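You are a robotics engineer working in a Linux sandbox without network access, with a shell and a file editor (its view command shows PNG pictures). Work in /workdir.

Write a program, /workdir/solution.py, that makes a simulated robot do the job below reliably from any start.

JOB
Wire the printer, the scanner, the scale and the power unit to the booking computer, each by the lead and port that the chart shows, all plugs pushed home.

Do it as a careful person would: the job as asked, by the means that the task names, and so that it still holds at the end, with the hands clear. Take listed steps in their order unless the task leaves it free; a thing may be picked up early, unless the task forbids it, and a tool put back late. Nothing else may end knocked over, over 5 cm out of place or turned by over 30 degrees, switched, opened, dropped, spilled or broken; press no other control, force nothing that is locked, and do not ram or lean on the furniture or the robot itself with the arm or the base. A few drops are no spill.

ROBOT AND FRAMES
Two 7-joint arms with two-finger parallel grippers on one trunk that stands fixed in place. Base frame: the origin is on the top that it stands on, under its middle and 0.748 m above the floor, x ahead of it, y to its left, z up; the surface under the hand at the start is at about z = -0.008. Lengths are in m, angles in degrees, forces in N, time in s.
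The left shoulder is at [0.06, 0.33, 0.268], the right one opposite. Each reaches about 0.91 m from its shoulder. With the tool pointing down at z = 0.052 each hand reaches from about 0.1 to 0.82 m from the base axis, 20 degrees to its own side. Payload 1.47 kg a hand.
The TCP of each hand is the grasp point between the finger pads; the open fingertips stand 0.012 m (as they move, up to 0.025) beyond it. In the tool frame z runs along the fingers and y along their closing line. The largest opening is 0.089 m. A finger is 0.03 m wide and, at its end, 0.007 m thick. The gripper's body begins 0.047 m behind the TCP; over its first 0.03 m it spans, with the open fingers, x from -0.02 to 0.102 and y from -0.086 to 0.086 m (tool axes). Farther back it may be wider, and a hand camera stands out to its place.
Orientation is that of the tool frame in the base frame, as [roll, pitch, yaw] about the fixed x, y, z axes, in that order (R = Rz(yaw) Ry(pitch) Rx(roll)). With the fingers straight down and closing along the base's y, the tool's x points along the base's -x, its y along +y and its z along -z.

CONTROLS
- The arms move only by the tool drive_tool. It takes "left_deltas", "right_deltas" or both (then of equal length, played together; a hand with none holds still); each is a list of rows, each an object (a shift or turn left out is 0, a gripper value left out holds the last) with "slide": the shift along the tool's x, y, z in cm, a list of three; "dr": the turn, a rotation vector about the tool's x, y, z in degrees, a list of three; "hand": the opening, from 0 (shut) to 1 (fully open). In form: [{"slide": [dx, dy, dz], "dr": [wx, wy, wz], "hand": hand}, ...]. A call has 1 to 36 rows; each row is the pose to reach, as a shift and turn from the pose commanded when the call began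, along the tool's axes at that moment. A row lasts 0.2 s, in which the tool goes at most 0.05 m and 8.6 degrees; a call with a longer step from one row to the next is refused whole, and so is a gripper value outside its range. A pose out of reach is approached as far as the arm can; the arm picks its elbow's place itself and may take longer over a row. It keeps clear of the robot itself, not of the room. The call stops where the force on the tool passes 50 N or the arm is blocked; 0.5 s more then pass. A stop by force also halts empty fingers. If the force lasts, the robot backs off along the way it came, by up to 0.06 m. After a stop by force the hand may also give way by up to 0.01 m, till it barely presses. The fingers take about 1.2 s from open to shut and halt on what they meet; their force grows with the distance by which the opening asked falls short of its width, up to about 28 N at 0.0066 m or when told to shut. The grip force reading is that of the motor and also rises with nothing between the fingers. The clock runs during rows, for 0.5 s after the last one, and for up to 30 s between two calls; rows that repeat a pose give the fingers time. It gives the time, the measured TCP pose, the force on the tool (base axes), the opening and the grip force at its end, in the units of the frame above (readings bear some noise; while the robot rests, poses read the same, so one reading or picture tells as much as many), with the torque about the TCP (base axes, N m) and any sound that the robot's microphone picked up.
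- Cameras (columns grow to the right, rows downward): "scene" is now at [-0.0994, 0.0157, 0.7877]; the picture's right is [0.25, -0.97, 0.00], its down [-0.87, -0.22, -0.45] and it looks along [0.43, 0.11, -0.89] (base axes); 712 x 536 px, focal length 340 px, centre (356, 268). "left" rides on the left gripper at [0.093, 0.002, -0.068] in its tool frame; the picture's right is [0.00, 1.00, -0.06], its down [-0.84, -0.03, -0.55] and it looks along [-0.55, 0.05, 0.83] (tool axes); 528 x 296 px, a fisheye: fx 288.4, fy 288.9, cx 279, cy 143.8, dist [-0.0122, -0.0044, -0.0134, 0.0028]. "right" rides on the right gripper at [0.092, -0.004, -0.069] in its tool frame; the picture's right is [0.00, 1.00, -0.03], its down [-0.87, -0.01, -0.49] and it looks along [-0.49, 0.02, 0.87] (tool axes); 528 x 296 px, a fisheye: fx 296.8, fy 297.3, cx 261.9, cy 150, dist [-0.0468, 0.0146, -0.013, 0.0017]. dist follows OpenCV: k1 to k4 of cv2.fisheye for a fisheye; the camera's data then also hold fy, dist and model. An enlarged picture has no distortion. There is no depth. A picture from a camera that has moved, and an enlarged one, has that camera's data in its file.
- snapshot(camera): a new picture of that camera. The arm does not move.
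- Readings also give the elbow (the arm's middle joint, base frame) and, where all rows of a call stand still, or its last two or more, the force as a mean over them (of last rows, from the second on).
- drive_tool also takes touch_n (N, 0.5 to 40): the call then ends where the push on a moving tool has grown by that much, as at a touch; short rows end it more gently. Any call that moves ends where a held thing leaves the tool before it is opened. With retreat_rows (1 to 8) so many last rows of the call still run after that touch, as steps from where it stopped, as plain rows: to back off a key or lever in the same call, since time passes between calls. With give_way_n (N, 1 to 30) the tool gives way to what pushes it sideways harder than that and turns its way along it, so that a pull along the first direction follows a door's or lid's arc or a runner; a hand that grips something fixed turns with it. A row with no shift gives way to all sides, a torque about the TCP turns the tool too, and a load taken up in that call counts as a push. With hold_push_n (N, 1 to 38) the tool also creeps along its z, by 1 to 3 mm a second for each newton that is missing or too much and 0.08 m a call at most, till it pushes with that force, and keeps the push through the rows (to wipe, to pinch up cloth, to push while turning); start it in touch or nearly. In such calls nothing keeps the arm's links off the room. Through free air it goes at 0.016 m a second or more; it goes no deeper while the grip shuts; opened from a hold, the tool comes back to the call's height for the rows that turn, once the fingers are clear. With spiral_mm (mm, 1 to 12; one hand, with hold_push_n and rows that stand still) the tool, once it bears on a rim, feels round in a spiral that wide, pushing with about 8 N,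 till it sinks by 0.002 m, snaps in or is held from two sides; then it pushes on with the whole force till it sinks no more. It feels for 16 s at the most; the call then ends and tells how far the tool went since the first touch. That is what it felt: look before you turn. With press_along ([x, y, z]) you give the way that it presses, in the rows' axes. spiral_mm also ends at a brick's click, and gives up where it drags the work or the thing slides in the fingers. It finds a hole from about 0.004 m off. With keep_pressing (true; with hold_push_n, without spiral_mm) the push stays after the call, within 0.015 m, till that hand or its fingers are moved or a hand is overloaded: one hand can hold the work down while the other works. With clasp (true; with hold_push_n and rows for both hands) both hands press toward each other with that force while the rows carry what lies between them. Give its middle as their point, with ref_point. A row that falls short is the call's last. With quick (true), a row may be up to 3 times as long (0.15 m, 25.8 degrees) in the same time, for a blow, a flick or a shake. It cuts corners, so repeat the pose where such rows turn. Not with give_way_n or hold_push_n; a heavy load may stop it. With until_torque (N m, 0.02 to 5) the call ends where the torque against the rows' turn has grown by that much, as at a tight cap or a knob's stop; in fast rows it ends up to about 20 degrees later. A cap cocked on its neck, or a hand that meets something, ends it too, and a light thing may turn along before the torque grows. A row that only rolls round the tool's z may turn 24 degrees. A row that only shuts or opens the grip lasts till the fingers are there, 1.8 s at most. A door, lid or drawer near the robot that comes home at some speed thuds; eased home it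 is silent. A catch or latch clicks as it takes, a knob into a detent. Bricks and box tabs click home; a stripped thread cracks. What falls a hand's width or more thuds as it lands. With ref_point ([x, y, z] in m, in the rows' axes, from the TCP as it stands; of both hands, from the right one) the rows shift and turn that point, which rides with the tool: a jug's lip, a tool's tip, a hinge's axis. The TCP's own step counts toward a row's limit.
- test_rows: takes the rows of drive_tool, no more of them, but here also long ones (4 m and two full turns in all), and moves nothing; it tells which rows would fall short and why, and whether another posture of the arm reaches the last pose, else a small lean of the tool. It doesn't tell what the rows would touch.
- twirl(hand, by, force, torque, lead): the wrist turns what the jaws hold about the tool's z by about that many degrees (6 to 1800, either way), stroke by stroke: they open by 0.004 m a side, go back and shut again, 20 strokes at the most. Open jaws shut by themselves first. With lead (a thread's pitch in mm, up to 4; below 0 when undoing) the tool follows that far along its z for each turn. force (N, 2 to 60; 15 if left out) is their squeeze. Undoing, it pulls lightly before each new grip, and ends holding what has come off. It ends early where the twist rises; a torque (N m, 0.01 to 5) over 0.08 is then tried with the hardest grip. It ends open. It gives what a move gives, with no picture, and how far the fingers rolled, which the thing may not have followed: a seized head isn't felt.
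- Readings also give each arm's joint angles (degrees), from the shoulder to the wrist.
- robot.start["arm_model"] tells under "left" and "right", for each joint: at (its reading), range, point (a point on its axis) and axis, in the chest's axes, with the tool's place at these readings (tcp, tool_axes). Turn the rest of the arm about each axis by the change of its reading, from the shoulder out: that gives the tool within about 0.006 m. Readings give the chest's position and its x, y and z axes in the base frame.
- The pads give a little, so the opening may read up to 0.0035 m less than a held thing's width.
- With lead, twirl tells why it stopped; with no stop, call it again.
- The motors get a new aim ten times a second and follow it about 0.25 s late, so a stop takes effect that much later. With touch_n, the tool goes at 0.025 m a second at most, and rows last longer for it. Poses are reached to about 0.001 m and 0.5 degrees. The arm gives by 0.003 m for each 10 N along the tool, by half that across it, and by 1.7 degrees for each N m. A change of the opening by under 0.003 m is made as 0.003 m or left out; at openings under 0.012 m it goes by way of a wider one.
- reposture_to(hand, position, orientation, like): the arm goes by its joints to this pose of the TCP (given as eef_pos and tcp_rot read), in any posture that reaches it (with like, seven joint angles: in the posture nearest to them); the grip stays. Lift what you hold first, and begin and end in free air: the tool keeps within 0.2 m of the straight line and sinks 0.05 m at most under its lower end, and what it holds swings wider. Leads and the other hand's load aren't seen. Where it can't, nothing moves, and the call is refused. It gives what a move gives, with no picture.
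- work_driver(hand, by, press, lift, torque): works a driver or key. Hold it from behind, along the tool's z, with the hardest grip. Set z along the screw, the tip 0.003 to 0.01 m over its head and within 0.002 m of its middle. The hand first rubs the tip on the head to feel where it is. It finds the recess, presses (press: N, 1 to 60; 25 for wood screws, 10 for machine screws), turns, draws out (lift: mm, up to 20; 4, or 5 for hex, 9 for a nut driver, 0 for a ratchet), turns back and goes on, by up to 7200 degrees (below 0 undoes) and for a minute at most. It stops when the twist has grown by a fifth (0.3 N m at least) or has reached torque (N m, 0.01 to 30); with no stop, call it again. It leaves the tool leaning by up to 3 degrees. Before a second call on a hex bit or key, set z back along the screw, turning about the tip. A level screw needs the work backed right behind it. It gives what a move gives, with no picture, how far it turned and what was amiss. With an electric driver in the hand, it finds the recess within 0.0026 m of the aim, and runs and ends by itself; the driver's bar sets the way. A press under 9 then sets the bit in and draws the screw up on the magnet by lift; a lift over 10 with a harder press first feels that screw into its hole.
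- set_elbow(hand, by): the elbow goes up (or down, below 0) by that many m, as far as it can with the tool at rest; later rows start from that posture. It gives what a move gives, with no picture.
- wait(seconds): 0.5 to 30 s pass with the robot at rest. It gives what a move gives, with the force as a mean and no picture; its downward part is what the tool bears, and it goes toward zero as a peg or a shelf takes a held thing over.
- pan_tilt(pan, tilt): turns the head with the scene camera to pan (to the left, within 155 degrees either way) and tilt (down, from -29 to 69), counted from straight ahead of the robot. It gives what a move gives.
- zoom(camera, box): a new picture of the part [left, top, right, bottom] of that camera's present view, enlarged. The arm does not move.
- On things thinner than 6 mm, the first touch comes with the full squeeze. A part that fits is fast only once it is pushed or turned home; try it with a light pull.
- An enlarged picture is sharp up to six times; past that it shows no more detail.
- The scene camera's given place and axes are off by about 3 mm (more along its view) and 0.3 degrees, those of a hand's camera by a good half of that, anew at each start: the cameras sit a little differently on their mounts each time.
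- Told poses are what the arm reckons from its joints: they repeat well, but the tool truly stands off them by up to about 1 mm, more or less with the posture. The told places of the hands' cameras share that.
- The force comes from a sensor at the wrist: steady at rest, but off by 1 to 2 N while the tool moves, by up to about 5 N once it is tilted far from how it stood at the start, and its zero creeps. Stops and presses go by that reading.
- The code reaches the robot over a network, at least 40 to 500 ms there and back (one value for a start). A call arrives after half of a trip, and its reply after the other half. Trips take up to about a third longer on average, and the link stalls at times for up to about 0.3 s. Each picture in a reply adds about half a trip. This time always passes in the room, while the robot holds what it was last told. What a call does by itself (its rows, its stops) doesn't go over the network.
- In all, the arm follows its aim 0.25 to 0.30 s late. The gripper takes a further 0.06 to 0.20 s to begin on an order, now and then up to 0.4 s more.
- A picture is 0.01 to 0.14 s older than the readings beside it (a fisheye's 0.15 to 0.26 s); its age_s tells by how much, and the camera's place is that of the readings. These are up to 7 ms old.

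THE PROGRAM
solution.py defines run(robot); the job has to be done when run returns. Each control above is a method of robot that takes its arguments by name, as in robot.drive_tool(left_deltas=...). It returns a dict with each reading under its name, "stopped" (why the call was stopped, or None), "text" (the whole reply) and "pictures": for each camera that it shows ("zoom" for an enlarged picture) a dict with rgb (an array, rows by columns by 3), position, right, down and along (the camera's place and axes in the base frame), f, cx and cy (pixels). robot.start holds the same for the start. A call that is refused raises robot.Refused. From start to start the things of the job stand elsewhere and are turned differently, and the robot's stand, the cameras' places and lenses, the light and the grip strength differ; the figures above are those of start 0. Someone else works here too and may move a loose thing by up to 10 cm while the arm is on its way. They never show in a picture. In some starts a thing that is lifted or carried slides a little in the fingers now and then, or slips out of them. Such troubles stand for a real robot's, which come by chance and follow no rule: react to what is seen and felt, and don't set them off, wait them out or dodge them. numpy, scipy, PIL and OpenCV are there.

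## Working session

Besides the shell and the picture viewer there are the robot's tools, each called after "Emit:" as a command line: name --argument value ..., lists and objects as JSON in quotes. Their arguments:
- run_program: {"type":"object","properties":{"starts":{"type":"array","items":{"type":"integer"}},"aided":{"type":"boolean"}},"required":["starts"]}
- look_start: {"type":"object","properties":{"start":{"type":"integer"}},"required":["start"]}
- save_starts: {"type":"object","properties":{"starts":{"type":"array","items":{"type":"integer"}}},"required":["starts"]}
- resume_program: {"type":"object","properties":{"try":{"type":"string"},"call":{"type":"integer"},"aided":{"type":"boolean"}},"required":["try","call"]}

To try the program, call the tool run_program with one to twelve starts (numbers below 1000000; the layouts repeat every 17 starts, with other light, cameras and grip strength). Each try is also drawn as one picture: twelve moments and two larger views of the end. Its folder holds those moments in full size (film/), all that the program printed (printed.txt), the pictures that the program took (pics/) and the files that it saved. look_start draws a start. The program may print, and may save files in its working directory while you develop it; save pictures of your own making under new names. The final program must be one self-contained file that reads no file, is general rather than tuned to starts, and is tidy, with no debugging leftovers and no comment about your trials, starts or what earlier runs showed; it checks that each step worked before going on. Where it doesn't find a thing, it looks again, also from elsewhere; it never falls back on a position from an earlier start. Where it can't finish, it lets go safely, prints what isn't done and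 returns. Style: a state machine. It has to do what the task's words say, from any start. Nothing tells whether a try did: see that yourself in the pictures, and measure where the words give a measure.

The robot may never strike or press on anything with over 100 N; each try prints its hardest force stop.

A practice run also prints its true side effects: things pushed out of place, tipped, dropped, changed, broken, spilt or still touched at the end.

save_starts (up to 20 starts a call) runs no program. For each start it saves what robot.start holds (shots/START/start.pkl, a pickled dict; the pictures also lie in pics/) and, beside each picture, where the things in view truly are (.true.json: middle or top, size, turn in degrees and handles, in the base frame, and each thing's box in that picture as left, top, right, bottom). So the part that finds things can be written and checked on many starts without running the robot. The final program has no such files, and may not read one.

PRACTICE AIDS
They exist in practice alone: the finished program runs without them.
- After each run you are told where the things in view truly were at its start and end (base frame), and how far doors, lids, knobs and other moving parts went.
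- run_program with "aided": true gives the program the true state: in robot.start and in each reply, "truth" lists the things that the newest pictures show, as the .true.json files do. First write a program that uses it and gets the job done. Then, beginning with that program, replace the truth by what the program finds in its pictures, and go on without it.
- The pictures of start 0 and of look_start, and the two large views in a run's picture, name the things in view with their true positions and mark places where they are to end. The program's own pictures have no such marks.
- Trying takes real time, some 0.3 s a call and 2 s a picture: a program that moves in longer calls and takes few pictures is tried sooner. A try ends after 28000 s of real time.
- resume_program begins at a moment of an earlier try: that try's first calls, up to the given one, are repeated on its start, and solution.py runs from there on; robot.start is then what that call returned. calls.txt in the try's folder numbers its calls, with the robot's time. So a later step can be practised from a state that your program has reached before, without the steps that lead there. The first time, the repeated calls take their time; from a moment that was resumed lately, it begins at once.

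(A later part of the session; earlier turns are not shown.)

```bash
cd /workdir && cat src/e_desk.py
```

```text
# ---------------------------------------------------------------- what is known about the desk

RAIL_HEIGHT = 0.05
BASE_RADIUS = 0.066
CARRYING_HEIGHT = 0.04
LOOP_DEPTH = 0.175
SLOTS = {"COMPUTER": 0.0, "SCALE": -0.22, "SCANNER": 0.1925, "PRINTER": 0.33, "POWER UNIT": -0.36}
# A plug's score in a picture: from FAINT on it may be there, from SURE on it is.
FAINT, SURE = 0.12, 0.3


@dataclass(eq=False)
class Device:
    """It is done when it stands against the rail, which takes the push of the plugs."""
    name: str
    place: Place = None
    seen: Place = None       # where the head saw it once it was done
    done: bool = False
    failures: float = 0

    @property
    def shape(self):
        return DEVICES[self.name]

    def has_moved(self, place):
        before, slack = (self.seen, 0.003) if self.seen else (self.place, 0.03)
        x, y, _ = np.abs(before.local(place.origin))
        swing = np.radians(abs(place.heading - before.heading)) * self.shape.blocks[0].half[1]
        return max(x + swing, y / 2) > slack


@dataclass(eq=False)
class Port:
    """It is done when its plug is home."""
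    device: Device
    lead: Lead
    side: int                # 1 for the left one of a lead's two ports, -1 for the right one
    label: str = None        # only the computer's ports have one
    offset: float = 0.0      # from the device's middle to the left
    partner: "Port" = None   # the port at the lead's other end
    pushed: bool = False     # its plug was heard or felt to go home
    filled: bool = False     # the head sees its plug in it
    awkward: bool = False    # the last try at taking its plug failed
    shifted: bool = False    # its plug has been laid aside before
    kinked: bool = False     # the cord has rolled its plug over
    failures: float = 0

    @property
    def done(self):
        return self.pushed and self.filled

    @property
    def place(self):
        return self.device.place.moved(FRONT, self.offset, PORT_HEIGHT)

    def looks_filled(self, view, device_place):
        neck = level_grid(FRONT - np.arange(0.02, 0.045, 0.002), [self.offset], PORT_HEIGHT + 0.003)
        steps = np.arange(-4, 5) * 0.001
        necks = device_place.world(neck) + level_grid(steps, steps)[:, None]
        return view.sample(view.likeness(self.lead.colour), necks).mean(axis=1).max() > 0.58

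    def loop(self):
        """Points along the loop in which the lead lies when both of its ends are in, from this end on."""
        here, there, angles = self.place.origin, self.partner.place.origin, np.linspace(0, np.pi, 41)[:, None]
        chord = (here + there + np.cos(angles) * (here - there)) / 2
        return chord - np.sin(angles) * LOOP_DEPTH * self.place.axes[:, 0]

    def cuts_off(self, other, plug):
        """Whether this end of the loop runs between another port and its plug."""
        (xs, ys, _), (x, y, _) = other.place.local(self.loop()[20::-1]).T, other.place.local(plug.origin)
        return other.side * ys[-1] > 0 and x > xs[0] and other.side * (y - np.interp(x, xs, ys)) > 0

    def harm(self, other, plug):
        """From 0 to 3, how much this lead, once in, is in the way of a plug that goes to another port of its kind."""
        if not plug or other is self or bool(other.label) != bool(self.label):
            return 0.0
        covers = np.interp(min(map(plug.distance, self.loop())), (0.02, 0.045), (3, 0))
        return max(covers, self.cuts_off(other, plug) * (1.5 if other.side == self.side else 3))

    def in_a_jam(self, plugs):
        """Whether this lead, once in, would be in another plug's way, and other leads in its own plug's way."""
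        return (not self.shifted and sum(self.harm(*item) for item in plugs.items()) > 2.5
                and sum(other.harm(self, plugs[self]) for other in plugs) > 2)

    def turn_from(self, plug):
        """The plug's heading against the port's, counted the way round that puts no loop into the lead."""
        return 90 * self.side + wrap(plug.heading - self.place.heading - 90 * self.side)

    def way(self, plug, goal=None):
        """Places that take a plug over the leads and clear of the devices to a goal, or else to just below the port.

        A plug that is to be laid down stays low, as a cord that gets a kink in the air rolls its plug over.
        """
        port, lead, height = self.place, self.lead, CARRYING_HEIGHT / (2 if goal else 1)
        goal = goal or port.moved(-BODY / 2 - lead.tip - 0.014, 0, -0.010 - lead.height / 2)
        start = (*port.local(plug.origin), self.turn_from(plug))
        end = (*port.local(goal.origin), goal.heading - port.heading)
        raised = np.array([start, end])
        raised[:, 2] = height - PORT_HEIGHT
        across = np.linspace(*np.minimum(raised, (-0.1, np.inf, np.inf, np.inf)), 2 + int(abs(start[3] - end[3]) / 90))
        return [port.moved(*step) for step in (start, raised[0], *across, raised[1], end)]


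class Desk:
    """Where the things are, and where there is room for a hand."""

    def __init__(self, middle, bases):
        self.middle, self.bases = middle, np.array(bases)[:, :2]
        self.devices = {name: Device(name) for name in SLOTS}
        self.computer = self.devices["COMPUTER"]
        self.ports = []
        self.height = 0.0
        self.row = None                  # the computer's place, along whose y the devices stand
        self.view = None                 # the head's last overview
        self.sight_error = np.zeros(3)   # from where the head sees a thing to where the hands find it

    def ports_of(self, device):
        return [port for port in self.ports if port.device is device]

    def spots(self, near, far, pitch):
        return level_grid(np.arange(near, far, pitch), self.middle + np.arange(-0.75, 0.7, pitch), self.height)

    def depth(self, place):
        """How far a place lies in front of the row of devices."""
        return FRONT - self.row.local(place.origin)[0]

    # ------------------------------------------------------------ devices

    def update(self, view):
        """Finds the devices and their plugs in a new overview. One that moved and lacks a plug is seated anew."""
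        self.view = view
        for device in self.devices.values():
            guess, ports = device.seen or device.place, self.ports_of(device)
            score, place = 0.0, None
            if guess:
                score, place = view.refine(device.shape, guess.moved(z=self.height - guess.origin[2]))
            if score < 0.22 or not device.seen:
                place = view.best(device.shape, self.spots(0.24, 0.7, 0.01), np.arange(-84, 85, 12), 0.15, place)
            if not place:
                raise StepFailed(f"the {device.name} is not in sight")
            for port in ports:
                port.filled = port.looks_filled(view, place)
                TRACE("PORT", port.lead.colour, device.name, port.pushed, port.filled) if port.pushed != port.filled else None
            if not device.done or device.has_moved(place):
                TRACE("moved", device.name, ((device.seen or device.place).local(place.origin) * 1000).round(1), round(place.heading - (device.seen or device.place).heading, 1)) if device.done else None
                device.done = device.done and all(port.done for port in ports)
                device.place, device.seen = Place(place.origin + self.sight_error, place.heading), None
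            if device.done:
                device.seen = device.seen or place
        if self.computer.seen:
            self.sight_error = self.computer.place.origin - self.computer.seen.origin
        view.eye += self.sight_error

    def slot(self, device):
        if device.name == "POWER UNIT":
            return min(SLOTS[device.name], self.row.local(self.devices["SCALE"].place.origin)[1] - 0.135)
        return SLOTS[device.name]

    def far_from_slot(self, device):
        if device is self.computer:
            return False
        (x, y, _), turned = self.row.local(device.place.origin), device.place.heading - self.row.heading
        slide, aside, askew = (0.1, 0.025, 20) if device.name == "SCALE" else (0.03, 0.015, 9)
        return not -slide < x < 0.03 or abs(y - self.slot(device)) > aside or abs(turned) > askew

    def way_to_slot(self, device):
        """Places for a device: up, clear of the rail for turning, square, along the rail, up to it and down."""
        (x, y, _), turned = self.row.local(device.place.origin), device.place.heading - self.row.heading
        behind = x > DEPTH / 2
        lift = 0.018 + RAIL_HEIGHT * behind
        swing = np.hypot(*device.shape.blocks[0].half[:2]) - DEPTH / 2 + 0.005
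        free = x if behind else min(x, -swing * min(abs(turned) / 25, 1), -0.005)
        slot = self.slot(device)
        steps = [(x, y, 0, turned), (x, y, lift, turned), (free, y, lift, turned), (free, y, lift, 0),
                 (free, slot, lift, 0), (-0.005 - 0.005 * behind, slot, lift, 0), (-0.005, slot, 0, 0)]
        return [self.row.moved(*step) for step in steps]

    # ------------------------------------------------------------ leads

    def lead_spots(self, view, lead, width):
        """Spots on the open desk where the lead's colour shows, at least so wide."""
        tops = self.spots(-0.05, 0.55, 0.003) + 0.6 * lead.height * UP
        tops = tops[view.shows(tops)]
        column, row = view.project(tops)
        wide = cv2.erode(view.likeness(lead.colour), view.square(width))
        tops = tops[wide[row.astype(int), column.astype(int)] > 0.3]
        for device in self.devices.values():
            for block in self.solids(device):
                tops = tops[~block.hides(device.place.local(tops), device.place.local(view.eye))]
        return tops - 0.6 * lead.height * UP

    def loose_plugs(self, view, lead):
        """(score, place) for the lead's plugs that lie on the desk, the likeliest first."""
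        spots = self.lead_spots(view, lead, 0.005)
        for port in self.ports:
            if port.filled and port.lead is lead:
                sight = port.place.at(-BODY / 2) - view.eye
                seeming = view.eye + sight * (self.height + lead.height / 2 - view.eye[2]) / sight[2]
                spots = spots[np.linalg.norm(spots - seeming, axis=1) > 0.035]
        found = [(score * (1 - 0.6 * self.runs_on(view, place, lead)), place)
                 for score, place in view.find(lead.plug, spots, np.arange(-180, 180, 15), 6)]
        return sorted((item for item in found if item[0] > FAINT), key=lambda item: -item[0])

    @staticmethod
    def runs_on(view, plug, lead):
        """From 0 to 1, how plainly the cord goes on past a plug's tip, as where it only looks like a plug."""
        ahead = level_grid(np.linspace(0.016, 0.05, 18), np.arange(-0.01, 0.0101, 0.001), CORD).reshape(18, -1, 3)
        return view.sample(view.likeness(lead.colour), plug.world(ahead)).max(axis=1).min()

    def plug_for(self, port, found):
        """(score, place) of the plug for this port, among those found: a lead's left end goes to its left port."""
        def outward(item):
            halfway = (port.place.origin + port.partner.place.origin) / 2
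            return port.side * self.row.axes[:, 1] @ (item[1].at(0.1) - halfway)

        if not port.partner.filled:
            both = len(found) > 1 and found[1][0] > SURE
            found = [max(found[:2], key=outward)] if both else [item for item in found if outward(item) > 0]
        return found[0] if found else (0.0, None)

    def cord_from(self, start, lead):
        """Places along the lead's cord, in order from a point near one end, as far as the head can follow it."""
        spots = self.lead_spots(self.view, lead, 0.0)
        spots = spots[self.row.local(spots)[:, 0] < FRONT - 0.025]
        pieces = sorted(self.view.candidates(lead.cord, spots, np.arange(-90, 90, 10), 40, 0.5),
                        key=lambda piece: piece.distance(start))
        if not pieces or pieces[0].distance(start) > 0.12:
            return []
        gaps = np.array([[piece.distance(other.origin) for other in pieces] for piece in pieces])
        lengths, before = dijkstra(minimum_spanning_tree(gaps * (gaps < 0.14)), False, 0, True)
        chain = [np.nan_to_num(lengths, posinf=0.0).argmax()]
        while chain[0]:
            chain.insert(0, before[chain[0]])
        return [pieces[index] for index in chain]

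    def free_length(self, plug, lead):
        """How much of a lead shows from its plug on, before it passes under something.

        A black one has to be darker than the shadows.
        """
        xs, ys = np.arange(-0.35, FRONT - 0.01, 0.001), np.arange(-0.7, 0.7, 0.001)
        grid = self.row.world(level_grid(xs, ys, CORD)).reshape(len(xs), -1, 3)
        mask = self.view.sample(self.view.likeness(lead.colour), grid) > 0.62
        if lead.colour == "BLACK":
            light = self.view.sample(self.view.features["light"], grid)
            near = np.linalg.norm(grid - plug.origin, axis=2) < 0.04
            mask = mask & near | (light < 0.65 * np.percentile(light[near], 3))
        x, y, _ = (self.row.local(plug.origin) - (xs[0], ys[0], 0)) / 0.001
        outlines, _ = cv2.findContours(np.uint8(mask), cv2.RETR_EXTERNAL, cv2.CHAIN_APPROX_NONE)
        return max((0.0005 * cv2.arcLength(outline, True) for outline in outlines
                    if cv2.pointPolygonTest(outline, (y, x), True) > -1), default=0.0)

    def crosses_a_lead(self, plug, goal, lead):
        """Whether the straight way from a plug to a point goes over another lead."""
        way = np.linspace(plug.origin, (*goal[:2], plug.origin[2]), 200) + CORD * UP
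        others = self.view.sample(self.view.strands(LEADS.keys() - {lead.colour}), way[None])[0]
        return np.any(others[np.linalg.norm(way - way[0], axis=1) > 0.03] > 0.6)

    def lies_alone(self, place, lead, gap):
        """Whether fingers that are so far open can take the lead at a place without another one."""
        across = np.linspace(-1, 1, 25) * (gap / 2 + 0.004)
        fingers = place.world(level_grid(np.arange(-0.02, 0.019, 0.002), across, CORD / 2))[None]
        return all(self.view.sample(self.view.likeness(colour), fingers).mean() < (0.12 if colour == "BLACK" else 0.03)
                   for colour in LEADS if colour != lead.colour)

    def trapped(self, port, place):
        """Whether a plug brought back from this place would hook a lead from the other side that is already in."""
        return any(other.filled and other.partner.filled and other.side != port.side and other.cuts_off(port, place)
                   for other in self.ports_of(port.device))

    def difficulty(self, port, plugs):
        """The outer ends go in before those at the computer, which draws the leads apart.

        Of each kind, a plug comes the sooner the more freely it lies and the less its lead will be in the others' way.
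        """
        plug, lead = plugs[port], port.lead
        cost = 0.4 * port.failures ** 2 + 10.0 * (port.device is self.computer)
        harm = sum(port.harm(*item) for item in plugs.items())
        if not plug:
            return cost + harm + 3.0
        pinned = np.interp(self.free_length(plug, lead), (0.05, 0.1, 0.27, 0.32), (3, 1.2, 0.6, 0))
        pinned *= 3 if self.crosses_a_lead(plug, port.place.at(-0.12), lead) else 1
        crowded = 0.0 if self.lies_alone(plug, lead, lead.opening) else 1.5
        if self.depth(plug) < 0.1 and not self.has_room(plug, lead):
            harm = 0.0
        elif port.in_a_jam(plugs):
            harm = min(harm, 2.5)
        return cost + 4.0 * self.depth(plug) + pinned + crowded + harm

    # ------------------------------------------------------------ room for the hand

    def solids(self, device):
        """The device's blocks and those of the plugs in it."""
        plugs = [Block((FRONT - 0.045, FRONT), span(port.lead.width, port.offset), span(0.012, PORT_HEIGHT), 0.0, None)
                 for port in self.ports_of(device) if port.filled]
        return device.shape.blocks + plugs

    def clearance(self, pose, gap, but=None):
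        """The least distance from the hand to the devices, the plugs in them and the arms' bases."""
        points = pose[0] + hand_outline(gap) @ pose[1].T
        near = [device for device in self.devices.values() if device.place.distance(pose[0]) < 0.3]
        distances = [block.distance(device.place.local(points)).min()
                     for device in near if device is not but for block in self.solids(device)]
        return min(distances + [np.linalg.norm(points[:, None, :2] - self.bases, axis=2).min() - BASE_RADIUS])

    def has_room(self, plug, lead, hold=STRAIGHT):
        return self.clearance(hold.at(plug), lead.opening) > (0.002 if hold.tilt else 0.006)

    def holds_for(self, plug, lead):
        """The holds on a plug for which there is room. Near a device the hand tilts away, as the plug allows."""
        spread = lead.opening / 2 + FINGER_THICKNESS
        most = (lead.height - 0.0025) / (spread + lead.width / 2)
        for degrees in (0, 180):
            tilted = (Hold(degrees, np.degrees(np.arcsin(sine)), spread * abs(sine))
                      for sine in most * np.array([0.6, -0.6, 0.8, -0.8, 1, -1]))
            roomiest = max(tilted, key=lambda hold: min(self.clearance(hold.at(plug), lead.opening), 0.007))
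            yield from [hold for hold in (Hold(degrees), roomiest) if self.has_room(plug, lead, hold)][:1]

    def near_a_base(self, place):
        return np.linalg.norm(self.bases - place.origin[:2], axis=1).min() < 0.21

    def in_the_open(self, place):
        """Whether a place is well clear of the devices, the trunk and the arms' bases."""
        return self.depth(place) > 0.085 and place.origin[0] > 0.12 and not self.near_a_base(place)

    def barest(self, places, own_colour=None):
        """The place with the most bare desk round it and behind it."""
        bare = np.maximum(self.view.likeness("desk"), self.view.likeness(own_colour or "desk"))
        patch = level_grid(np.arange(-0.09, 0.04, 0.002), np.arange(-0.036, 0.037, 0.002))
        weights = 1 / (0.01 + np.hypot(patch[:, 0] / 2, patch[:, 1]))
        return max(places, key=lambda place: self.view.sample(bare, place.world(patch)[None])[0] @ weights)

    def resting_place(self, port):
        """A bare place for a plug before its port, out of the other leads' way and with its cord evenly bent."""
        def drawbacks(place):
            return 4 * (not self.in_the_open(place)) + round(sum(other.harm(port, place) for other in self.ports))

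        places = [port.place.moved(-depth, port.side * aside, -PORT_HEIGHT, port.side * 400 * (depth - 0.04))
                  for depth in np.arange(0.1, 0.25 if port.label else 0.16, 0.015)
                  for aside in np.arange(-0.045, 0.1, 0.015)]
        ratings = [drawbacks(place) for place in places]
        places = [place for place, rating in zip(places, ratings) if rating == min(ratings)]
        return self.barest(places, port.lead.colour)

    def unbending_places(self, port, plug):
        """Places for a plug at which its cord lies drawn out and is bent sharply away from the port."""
        anchor = port.partner.place.moved(-0.06, 0.0, -PORT_HEIGHT)
        bends = [anchor.moved(degrees=port.side * degrees).at(0.27) for degrees in (122, 110, 135)]
        bends = (bends if port.partner.filled else []) + [plug.at(-0.05)]
        places = [Place(bend, port.place.heading + port.side * 230).moved(0.05) for bend in bends]
        return [place for place in places if self.in_the_open(place)]

    def pulls(self, port, plug):
        """(piece of the cord, shift) for pulls that draw a plug to about that piece and leave the lead slack."""
        lead, anchor = port.lead, port.partner.place.moved(-0.04)
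        cord = plug and self.cord_from(plug.at(-0.04), lead) or self.cord_from(anchor.at(-0.04), lead)[::-1]
        for index, piece in enumerate(cord):
            end, rest = plug or cord[0], cord[index:] + [anchor]
            length = sum(one.distance(other.origin) for one, other in zip(rest, rest[1:]))
            length = length if port.partner.filled else np.inf
            if (plug and plug.distance(piece.origin) < 0.045 or length < 0.08 or self.trapped(port, piece)
                    or self.near_a_base(piece) or not self.lies_alone(piece, lead, CORD_OPENING)):
                continue
            onward = bearing(rest[1].origin - ([end] + cord)[index].origin)
            goals = [Place(piece.origin, onward + degrees).moved(share * (0.07 + end.distance(piece.origin)))
                     for share in (1.0, 0.6) for degrees in sorted(range(-75, 76, 15), key=abs)]
            yield from [(piece, goal.origin - piece.origin) for goal in goals
                        if self.in_the_open(goal) and goal.distance(anchor.origin) < length - 0.01][:1]

    def landing(self, view, plug, lead, hold):
        """How far ahead of their hold, and how far open, the fingers can come down between the leads, if anywhere."""
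        own = [block.corners(0.0015) for block in lead.plug.blocks]
        own.append(lead.plug.blocks[1].corners(0.003) - (0.012, 0, 0))
        strands = view.without(view.strands(LEADS), [plug.world(corners) for corners in own])
        beside = [(ahead, lead.opening) for ahead in sorted(np.arange(-7, 17) * 0.003, key=abs)]
        for ahead, gap in beside + [(lead.tip + 0.039, 0.0), (-0.028, 0.012)]:
            along, across = np.arange(-0.022, 0.012, 0.002), np.linspace(-1, 1, 23) * (gap / 2 + 0.008)
            fingers = plug.moved(ahead).world(np.vstack([level_grid(along, across, z) for z in (0.003, 0.022)]))
            if view.sample(strands, fingers[None]).mean() < 0.005 and self.has_room(plug.moved(ahead), lead, hold):
                return ahead, gap
        return None
```

```bash
cd /workdir && sed -n 1,330p src/f_job.py
```

```text
# ---------------------------------------------------------------- the job

TRIES = 10
# Where a device is gripped: the TCP's x and z in the device's frame, the hand's turns against it, and the width there.
HOLDS = {"PRINTER": (0.016, 0.118, (-90, 90), 0.063), "SCANNER": (0.031, 0.155, (180, 0), 0.072),
         "POWER UNIT": (0.0, 0.062, (180, 0), 0.080), "SCALE": (0.016, 0.085, (90, -90), 0.070)}
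# For each new try at seeing the desk: the swing of the parked arms and the head's extra pan.
VIEWPOINTS = ((0, 0), (-15, -5), (20, 5), (-10, 10), (35, -10))
# Shifts to the side and upward with which a plug is offered to its port.
PROBES = 0.0014 * np.array([(0, 0), (0, 1), (0, -1), (1, 0), (-1, 0), (0, 2), (0, -2), (0, 3)])


class Job:
    """A state machine: each state is a method that returns the next state, and a failed step leads to recover."""

    def __init__(self, robot):
        self.robot = robot
        self.arms = [Arm(robot, side) for side in ("left", "right")]
        self.cameras = Cameras(robot)
        self.desk = Desk(self.cameras.middle, [arm.linkage.shoulder for arm in self.arms])
        self.arm = self.arms[0]       # the one at work
        self.task = None              # the device or port in hand
        self.plug = None              # where that port's plug lies
        self.close_view = None        # the hand's last look at it
        self.jammed = False           # whether it has to make way for another
        self.misses = 0               # looks that did not find it where it was expected
        self.hold = STRAIGHT          # how the hand has the plug
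        self.mouth = None             # the TCP's place with the plug's tip at the port
        self.way_back = []            # poses from a safe place for the held thing to where the hand is
        self.viewpoint = 0
        self.setbacks = 0

    def run(self):
        state = self.survey
        while state:
            STATE(self, state)
            try:
                state = state()
            except (StepFailed, self.robot.Refused) as failure:
                print(f"{state.__name__}: {failure}")
                self.setbacks += 1
                state = self.recover if self.setbacks < 7 * TRIES else self.finish
            state = state if not ABORT(self, state) else self.finish

    # ------------------------------------------------------------ states: getting to know the desk

    def survey(self):
        """Finds the devices and reads the chart."""
        desk = self.desk
        self.look_from_above(with_chart=True)
        spots = level_grid(np.arange(0.4, 0.7, 0.01), desk.computer.place.origin[1] + np.arange(-0.4, 0.4, 0.01))
        chart = desk.view.best(CHART, spots, np.arange(-18, 19, 6), 0.0)
        if not chart:
            raise StepFailed("the chart is not in sight")
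        for name, colour, label in read_chart(desk.view, chart):
            side = int(np.sign(SLOTS[name]))
            outer = Port(desk.devices[name], LEADS[colour], side)
            outer.partner = Port(desk.computer, LEADS[colour], -side, label, partner=outer)
            desk.ports += [outer, outer.partner]
        return self.feel_desk

    def feel_desk(self):
        """Each hand touches a bare spot, which gives the desk's height, and checks its camera there."""
        spots = level_grid(np.arange(0.2, 0.33, 0.01), np.arange(-0.12, 0.13, 0.01))
        spot = self.desk.barest([Place(spot, 180.0) for spot in spots]).origin
        heights = []
        for arm in self.arms:
            self.begin([[(spot + 0.02 * UP, tool(0))]], arms=[arm])
            arm.move(spot + 0.055 * UP, gap=0.0, rest=2)
            self.cameras.calibrate(arm)
            heights.append(arm.touch(-0.06 * UP)[2] - FINGERTIP)
        TRACE("desk", np.round(heights, 4))
        if np.ptp(heights) > 0.0035:
            raise StepFailed("the hands disagree about the desk's height")
        self.desk.height, self.desk.row = np.mean(heights), self.desk.computer.place
        return self.choose

    def choose(self):
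        """Looks at how things stand and takes up the next task."""
        desk = self.desk
        self.look_from_above()
        if state := self.next_device():
            return state
        ports = [port for port in desk.ports if port.device.done and not port.done and port.failures < TRIES]
        if not ports:
            return self.finish
        self.task = next((port for port in ports if port.filled and not port.awkward), None)
        if self.task:
            return self.press_home
        loose = {colour: desk.loose_plugs(desk.view, LEADS[colour]) for colour in {port.lead.colour for port in ports}}
        found = {port: desk.plug_for(port, loose[port.lead.colour]) for port in ports}
        plugs = {port: place for port, (_, place) in found.items()}
        self.task, self.misses = min(ports, key=lambda port: desk.difficulty(port, plugs)), 0
        score, self.plug = found[self.task]
        TRACE("options", " ".join(f"{p.lead.colour[0]}{p.device.name[0]}{desk.difficulty(p, plugs):.1f}/{found[p][0]:.2f}" for p in ports))
        self.jammed = self.task.in_a_jam(plugs)
        return self.approach_plug if score > SURE else self.search_plug

    # ------------------------------------------------------------ states: standing the devices against the rail

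    def lift_device(self):
        """Lifts a device just clear of the desk and sets it down square in front of the rail."""
        device, desk = self.task, self.desk
        x, z, turns, width = HOLDS[device.name]

        def route(degrees):
            return [(place.at(x, 0, z), tool(place.heading + degrees)) for place in desk.way_to_slot(device)]

        roomy = [degrees for degrees in turns if desk.clearance(route(degrees)[-1], FULL_OPENING, device) > 0.0]
        turns = roomy or turns
        degrees = turns[self.begin([route(degrees) for degrees in turns], TRAVEL_HEIGHT)]
        arm = self.arm
        self.look_at_device()
        (grasp, axes), *carry, end = route(degrees)
        arm.move((*grasp[:2], TRAVEL_HEIGHT), axes)
        arm.settle(grasp + 0.04 * UP, axes)
        arm.move(grasp, touch_n=8)
        arm.grip(0.0)
        if abs(arm.gap - width + 0.001) > 0.005:
            raise StepFailed(f"the {device.name} is not in the fingers")
        self.carry([(grasp, axes)] + carry, step=0.01, turn_step=4.0)
        self.way_back = [end]
        self.put_down(FULL_OPENING)
        device.place = desk.way_to_slot(device)[-1]
        return self.seat_device

    def seat_device(self):
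        """Pushes a device back till it bears on the rail. That also tells just where its front is."""
        device, desk, place = self.task, self.desk, self.task.place
        offsets = [0.0, -1.5 * PORT_PITCH, 1.5 * PORT_PITCH] if device is desk.computer else [0.0]
        if any(port.filled and not port.offset for port in desk.ports_of(device)):
            offsets[0] = PORT_PITCH / 2 if device is desk.computer else 0.029
        self.begin([[(place.at(-0.04, 0, 0.25), tool(place.heading))]
                    + [(place.at(FRONT - 0.04, y, 0.05), tool(place.heading, 10)) for y in offsets]], TRAVEL_HEIGHT)
        self.look_at_device()
        if desk.far_from_slot(device):
            raise StepFailed(f"the {device.name} is not in front of its place")
        points = []
        for y in offsets:
            points.append(self.press_front(device.place.moved(FRONT, y, 0.027)))
            if device is desk.computer and device.place.local(points[0])[0] > FRONT + 0.025:
                device.failures += 1
                return self.choose
        heading = bearing(points[2] - points[1]) - 90 if device is desk.computer else desk.row.heading
        place = Place(device.place.origin, heading)
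        device.place = place.moved(place.local(points[-1])[0] - FRONT)
        if device is desk.computer:
            desk.row = device.place
        TRACE("seated", device.name, (desk.row.local(device.place.origin) * 1000).round(1), round(place.heading, 2))
        if abs(desk.row.local(device.place.origin)[0]) > 0.005:
            raise StepFailed(f"the {device.name} does not stand against the rail")
        return self.find_ports

    def find_ports(self):
        """Finds the ports on a seated device and reads the computer's labels."""
        device, place, ports = self.task, self.task.place, self.desk.ports_of(self.task)
        self.arm.move(place.at(FRONT - 0.055, 0, 0.165), tool(place.heading), gap=FULL_OPENING, rest=3)
        view = self.cameras.close_up(self.arm, place.at(FRONT, 0, PORT_HEIGHT), 296)
        if device is self.desk.computer and not any(port.pushed for port in ports):
            offsets = PORT_PITCH * np.arange(2, -3, -1)
            patches = [view.flatten(place.at(FRONT, y, 0.053), -place.axes[:, 1], UP, 0.06, 0.02, 0.0004)
                       for y in offsets]
            labels = read_words(patches, PORT_NAMES, range(15, 25))
            for port in ports:
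                port.offset = offsets[labels.index(port.label)]
        if port := min((port for port in ports if not port.filled), key=lambda port: abs(port.offset), default=None):
            device.place = place.moved(y=find_port(view, port.place, port.lead, (0.015, 0.006))[1])
        device.done = True
        return self.next_device() or self.choose

    # ------------------------------------------------------------ states: getting at a plug

    def search_plug(self):
        """Looks with a hand's camera for a plug that the head misses: where it may be, and where its cord leads."""
        port, desk, hint = self.task, self.desk, self.plug
        other_end = desk.plug_for(port.partner, desk.loose_plugs(desk.view, port.lead))[1]
        start = (port.partner.place if port.partner.filled or not other_end else other_end).at(-0.05)
        clues = ([hint] if hint else []) + desk.cord_from(start, port.lead)[-1:]
        looks = [place.origin[1] for place in clues] + list(start[1] + port.side * np.array([0.36, 0.12, -0.12]))
        while looks:
            y, looks = looks[0], [other for other in looks if abs(other - looks[0]) > 0.1]
            with suppress(StepFailed):
                poses = [(np.array([0.3, y - 0.06 * side, TRAVEL_HEIGHT]), tool(90 * side)) for side in (1, -1)]
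                self.begin([[pose] for pose in poses], TRAVEL_HEIGHT)
                view = self.cameras.close_up(self.arm)
                found = desk.loose_plugs(view, port.lead)
                SAVE("search", view, port.lead.colour); TRACE("search", round(y, 2), [(round(s, 2), p.origin[:2].round(2).tolist()) for s, p in found])
                likely = [(score, place) for score, place in found
                          if score > SURE or any(clue.distance(place.origin) < 0.04 for clue in clues)]
                _, self.plug = desk.plug_for(port, likely)
                if self.plug:
                    return self.approach_plug
        self.plug = None
        return self.reel_in

    def approach_plug(self):
        """Goes over the plug, looks at it closely and decides whether it can go straight to its port."""
        port, desk = self.task, self.desk
        if port.awkward or desk.trapped(port, self.plug) and port.failures < TRIES / 2:
            return self.reel_in
        if self.jammed or port.kinked or not desk.has_room(self.plug, port.lead):
            return self.shift_plug
        try:
            self.begin([[STRAIGHT.at(place) for place in port.way(self.plug) + [port.place.moved(0.015)]]])
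        except StepFailed:
            return self.shift_plug
        return self.look_at_plug() or (self.fetch_plug if desk.has_room(self.plug, port.lead) else self.shift_plug)

    def shift_plug(self):
        """Takes a plug in whatever way the hand gets at it and lays it in the open near its port."""
        port, desk = self.task, self.desk
        rest = desk.resting_place(port)
        turned = port.turn_from(self.plug) - port.turn_from(rest)
        goals = [rest.moved(degrees=share * turned) for share in (0.0, 0.5, 1.0)]
        if port.kinked and port.side * port.turn_from(self.plug) < 140:
            goals = desk.unbending_places(port, self.plug) or goals
        port.kinked = False
        options = list(itertools.product(goals, desk.holds_for(self.plug, port.lead)))
        routes = [[hold.at(place) for place in port.way(self.plug, goal)] for goal, hold in options]
        try:
            goal, hold = options[self.begin(routes)]
        except StepFailed:
            return self.reel_in
        if state := self.look_at_plug():
            return state
        hold = next((other for other in desk.holds_for(self.plug, port.lead) if other.degrees == hold.degrees), None)
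        TRACE("hold", round(desk.depth(self.plug) * 1000), hold and (hold.degrees, round(hold.tilt)), "jam" * int(self.jammed), (port.place.local(goal.origin)[:2] * 1000).round(), round(goal.heading))
        if not hold:
            return self.reel_in
        self.way_back = [self.carry_plug(port.way(self.pick(hold), goal))]
        self.put_down(port.lead.opening)
        port.failures, port.shifted = port.failures + 0.5, True
        return self.choose

    def reel_in(self):
        """Pulls on the cord till a plug that is out of sight, out of reach or under another lead lies in the open."""
        port, desk, lead = self.task, self.desk, self.task.lead
        port.failures, port.awkward = port.failures + 0.5, False
        options = [(piece, shift, degrees) for piece, shift in desk.pulls(port, self.plug) for degrees in (0, 180)
                   if desk.clearance(Hold(degrees).at(piece), CORD_OPENING) > 0.006][:10]
        if not options:
            raise StepFailed(f"neither the {lead.colour} plug nor its cord can be got at")

        def route(piece, shift, degrees):
            position, axes = Hold(degrees, tips=0.0005).at(piece)
            return [(position + step, axes) for step in (0.0, 0.016 * UP, shift + 0.016 * UP, shift + 0.005 * UP)]

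        piece, shift, degrees = options[self.begin([route(*option) for option in options])]
        arm, across = self.arm, piece.world(level_grid([0.0], np.arange(-0.025, 0.025, 0.0005)))
        view = self.cameras.close_up(arm, piece.origin)
        SAVE("cord", view, lead.colour, piece.origin, piece.heading); TRACE("reel", piece.origin.round(3), shift.round(3))
        piece = next(view.candidates(lead.cord, across, piece.heading + np.arange(-18, 19, 3), 1, 0.3), None)
        if not piece:
            raise StepFailed(f"the {lead.colour} cord is no longer there")
        *poses, end = route(piece, shift, degrees)
        self.come_down(*poses[0], CORD_OPENING)
        arm.grip(0.0)
        TRACE("cord gap", arm.gap)
        if not 0.001 < arm.gap < CORD:
            raise StepFailed("the cord is not in the fingers by itself")
        self.carry(poses, step=0.005, touch_n=5)
        self.way_back = [end]
        self.put_down(CORD_OPENING)
        return self.choose

    def fetch_plug(self):
        """Brings the plug in front of its port, a little lower."""
        port, lead = self.task, self.task.lead
        way = port.way(self.pick(STRAIGHT))
        for _ in range(3):
            if self.arm.gap > lead.width + 0.0007 and not lead.round_port:
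                self.square_grip()
        if not (lead.round_port or self.holds_squarely(0.002)):
            port.kinked, port.awkward = True, False
            raise StepFailed("the cord has rolled the plug over")
        end = self.carry_plug(way)
        rest = self.desk.resting_place(port)
        rest.heading = np.clip(rest.heading, *sorted((way[0].heading, way[-1].heading)))
        self.way_back = [self.hold.at(place) for place in (rest, rest.moved(z=CARRYING_HEIGHT), way[-3])]
        if not (lead.round_port or self.holds_squarely(0.001)):
            raise StepFailed("the plug is not squarely in the fingers")
        self.arm.move(*end, touch_n=6)
        self.arm.settle(*end)
        return self.aim_plug

    # ------------------------------------------------------------ states: plugging in

    def aim_plug(self):
        """Touches the front with the plug's tip, which tells how far it stands out, and finds the port above it."""
        place, lead, arm = self.task.place, self.task.lead, self.arm
        touching = arm.touch(0.026 * place.axes[:, 0])
        stands_out = -place.local(touching)[0] - lead.tip - FINGER_HALF_WIDTH
        arm.settle(touching - 0.0015 * place.axes[:, 0], tool(place.heading))
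        view = self.cameras.close_up(arm, place.at(-0.01, 0, -0.012), 130)
        SAVE("aim", view, arm.pose, place.origin, place.heading, lead.colour, touching, self.hold.tips + FINGERTIP, arm.reply.get("truth"))
        TRACE("out", round(stands_out * 1000, 1))
        if not 0.0005 < stands_out < 0.013:
            raise StepFailed("the plug's tip does not meet the front where it should")
        shift = find_port(view, place, lead, (0.007, 0.005)) if view.shows(place.at(z=0.002)) else np.zeros(3)
        height = arm.gap if lead.round_port else lead.height
        self.mouth = place.moved(place.local(touching)[0], shift[1], FINGERTIP + self.hold.tips - height / 2)
        return self.push_plug

    def push_plug(self):
        """Pushes the plug in. Where its tip meets the rim, it tries again a little to one side."""
        for y, z in PROBES:
            self.arm.settle(self.mouth.at(-0.002, y, z), tool(self.mouth.heading), step=0.005)
            if self.press_in(self.mouth.moved(0, y, z)):
                TRACE("in at", y, z)
                return self.release_plug
        raise StepFailed("the plug does not go into its port")

    def press_home(self):
        """Pushes a plug that sits in its port but was not heard to snap in. The fingers take it by the neck."""
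        port, lead = self.task, self.task.lead
        port.awkward = True
        position, axes = STRAIGHT.at(port.place.moved(-BODY - FINGER_HALF_WIDTH - 0.002, 0.0, -lead.height / 2))
        self.begin([[(position, axes), STRAIGHT.at(port.place)]])
        self.come_down(position, axes, lead.opening)
        self.arm.grip(0.0)
        TRACE("neck", self.arm.gap)
        self.mouth = Place(self.arm.position, port.place.heading).moved(-lead.tip)
        if self.arm.gap < 0.001 or not self.press_in(self.mouth):
            raise StepFailed("there is no plug in the port")
        port.pushed = True
        return self.release_plug

    def release_plug(self):
        """Eases the push and lets go. The next overview shows whether the plug has stayed in."""
        arm, forward = self.arm, self.mouth.axes[:, 0]
```

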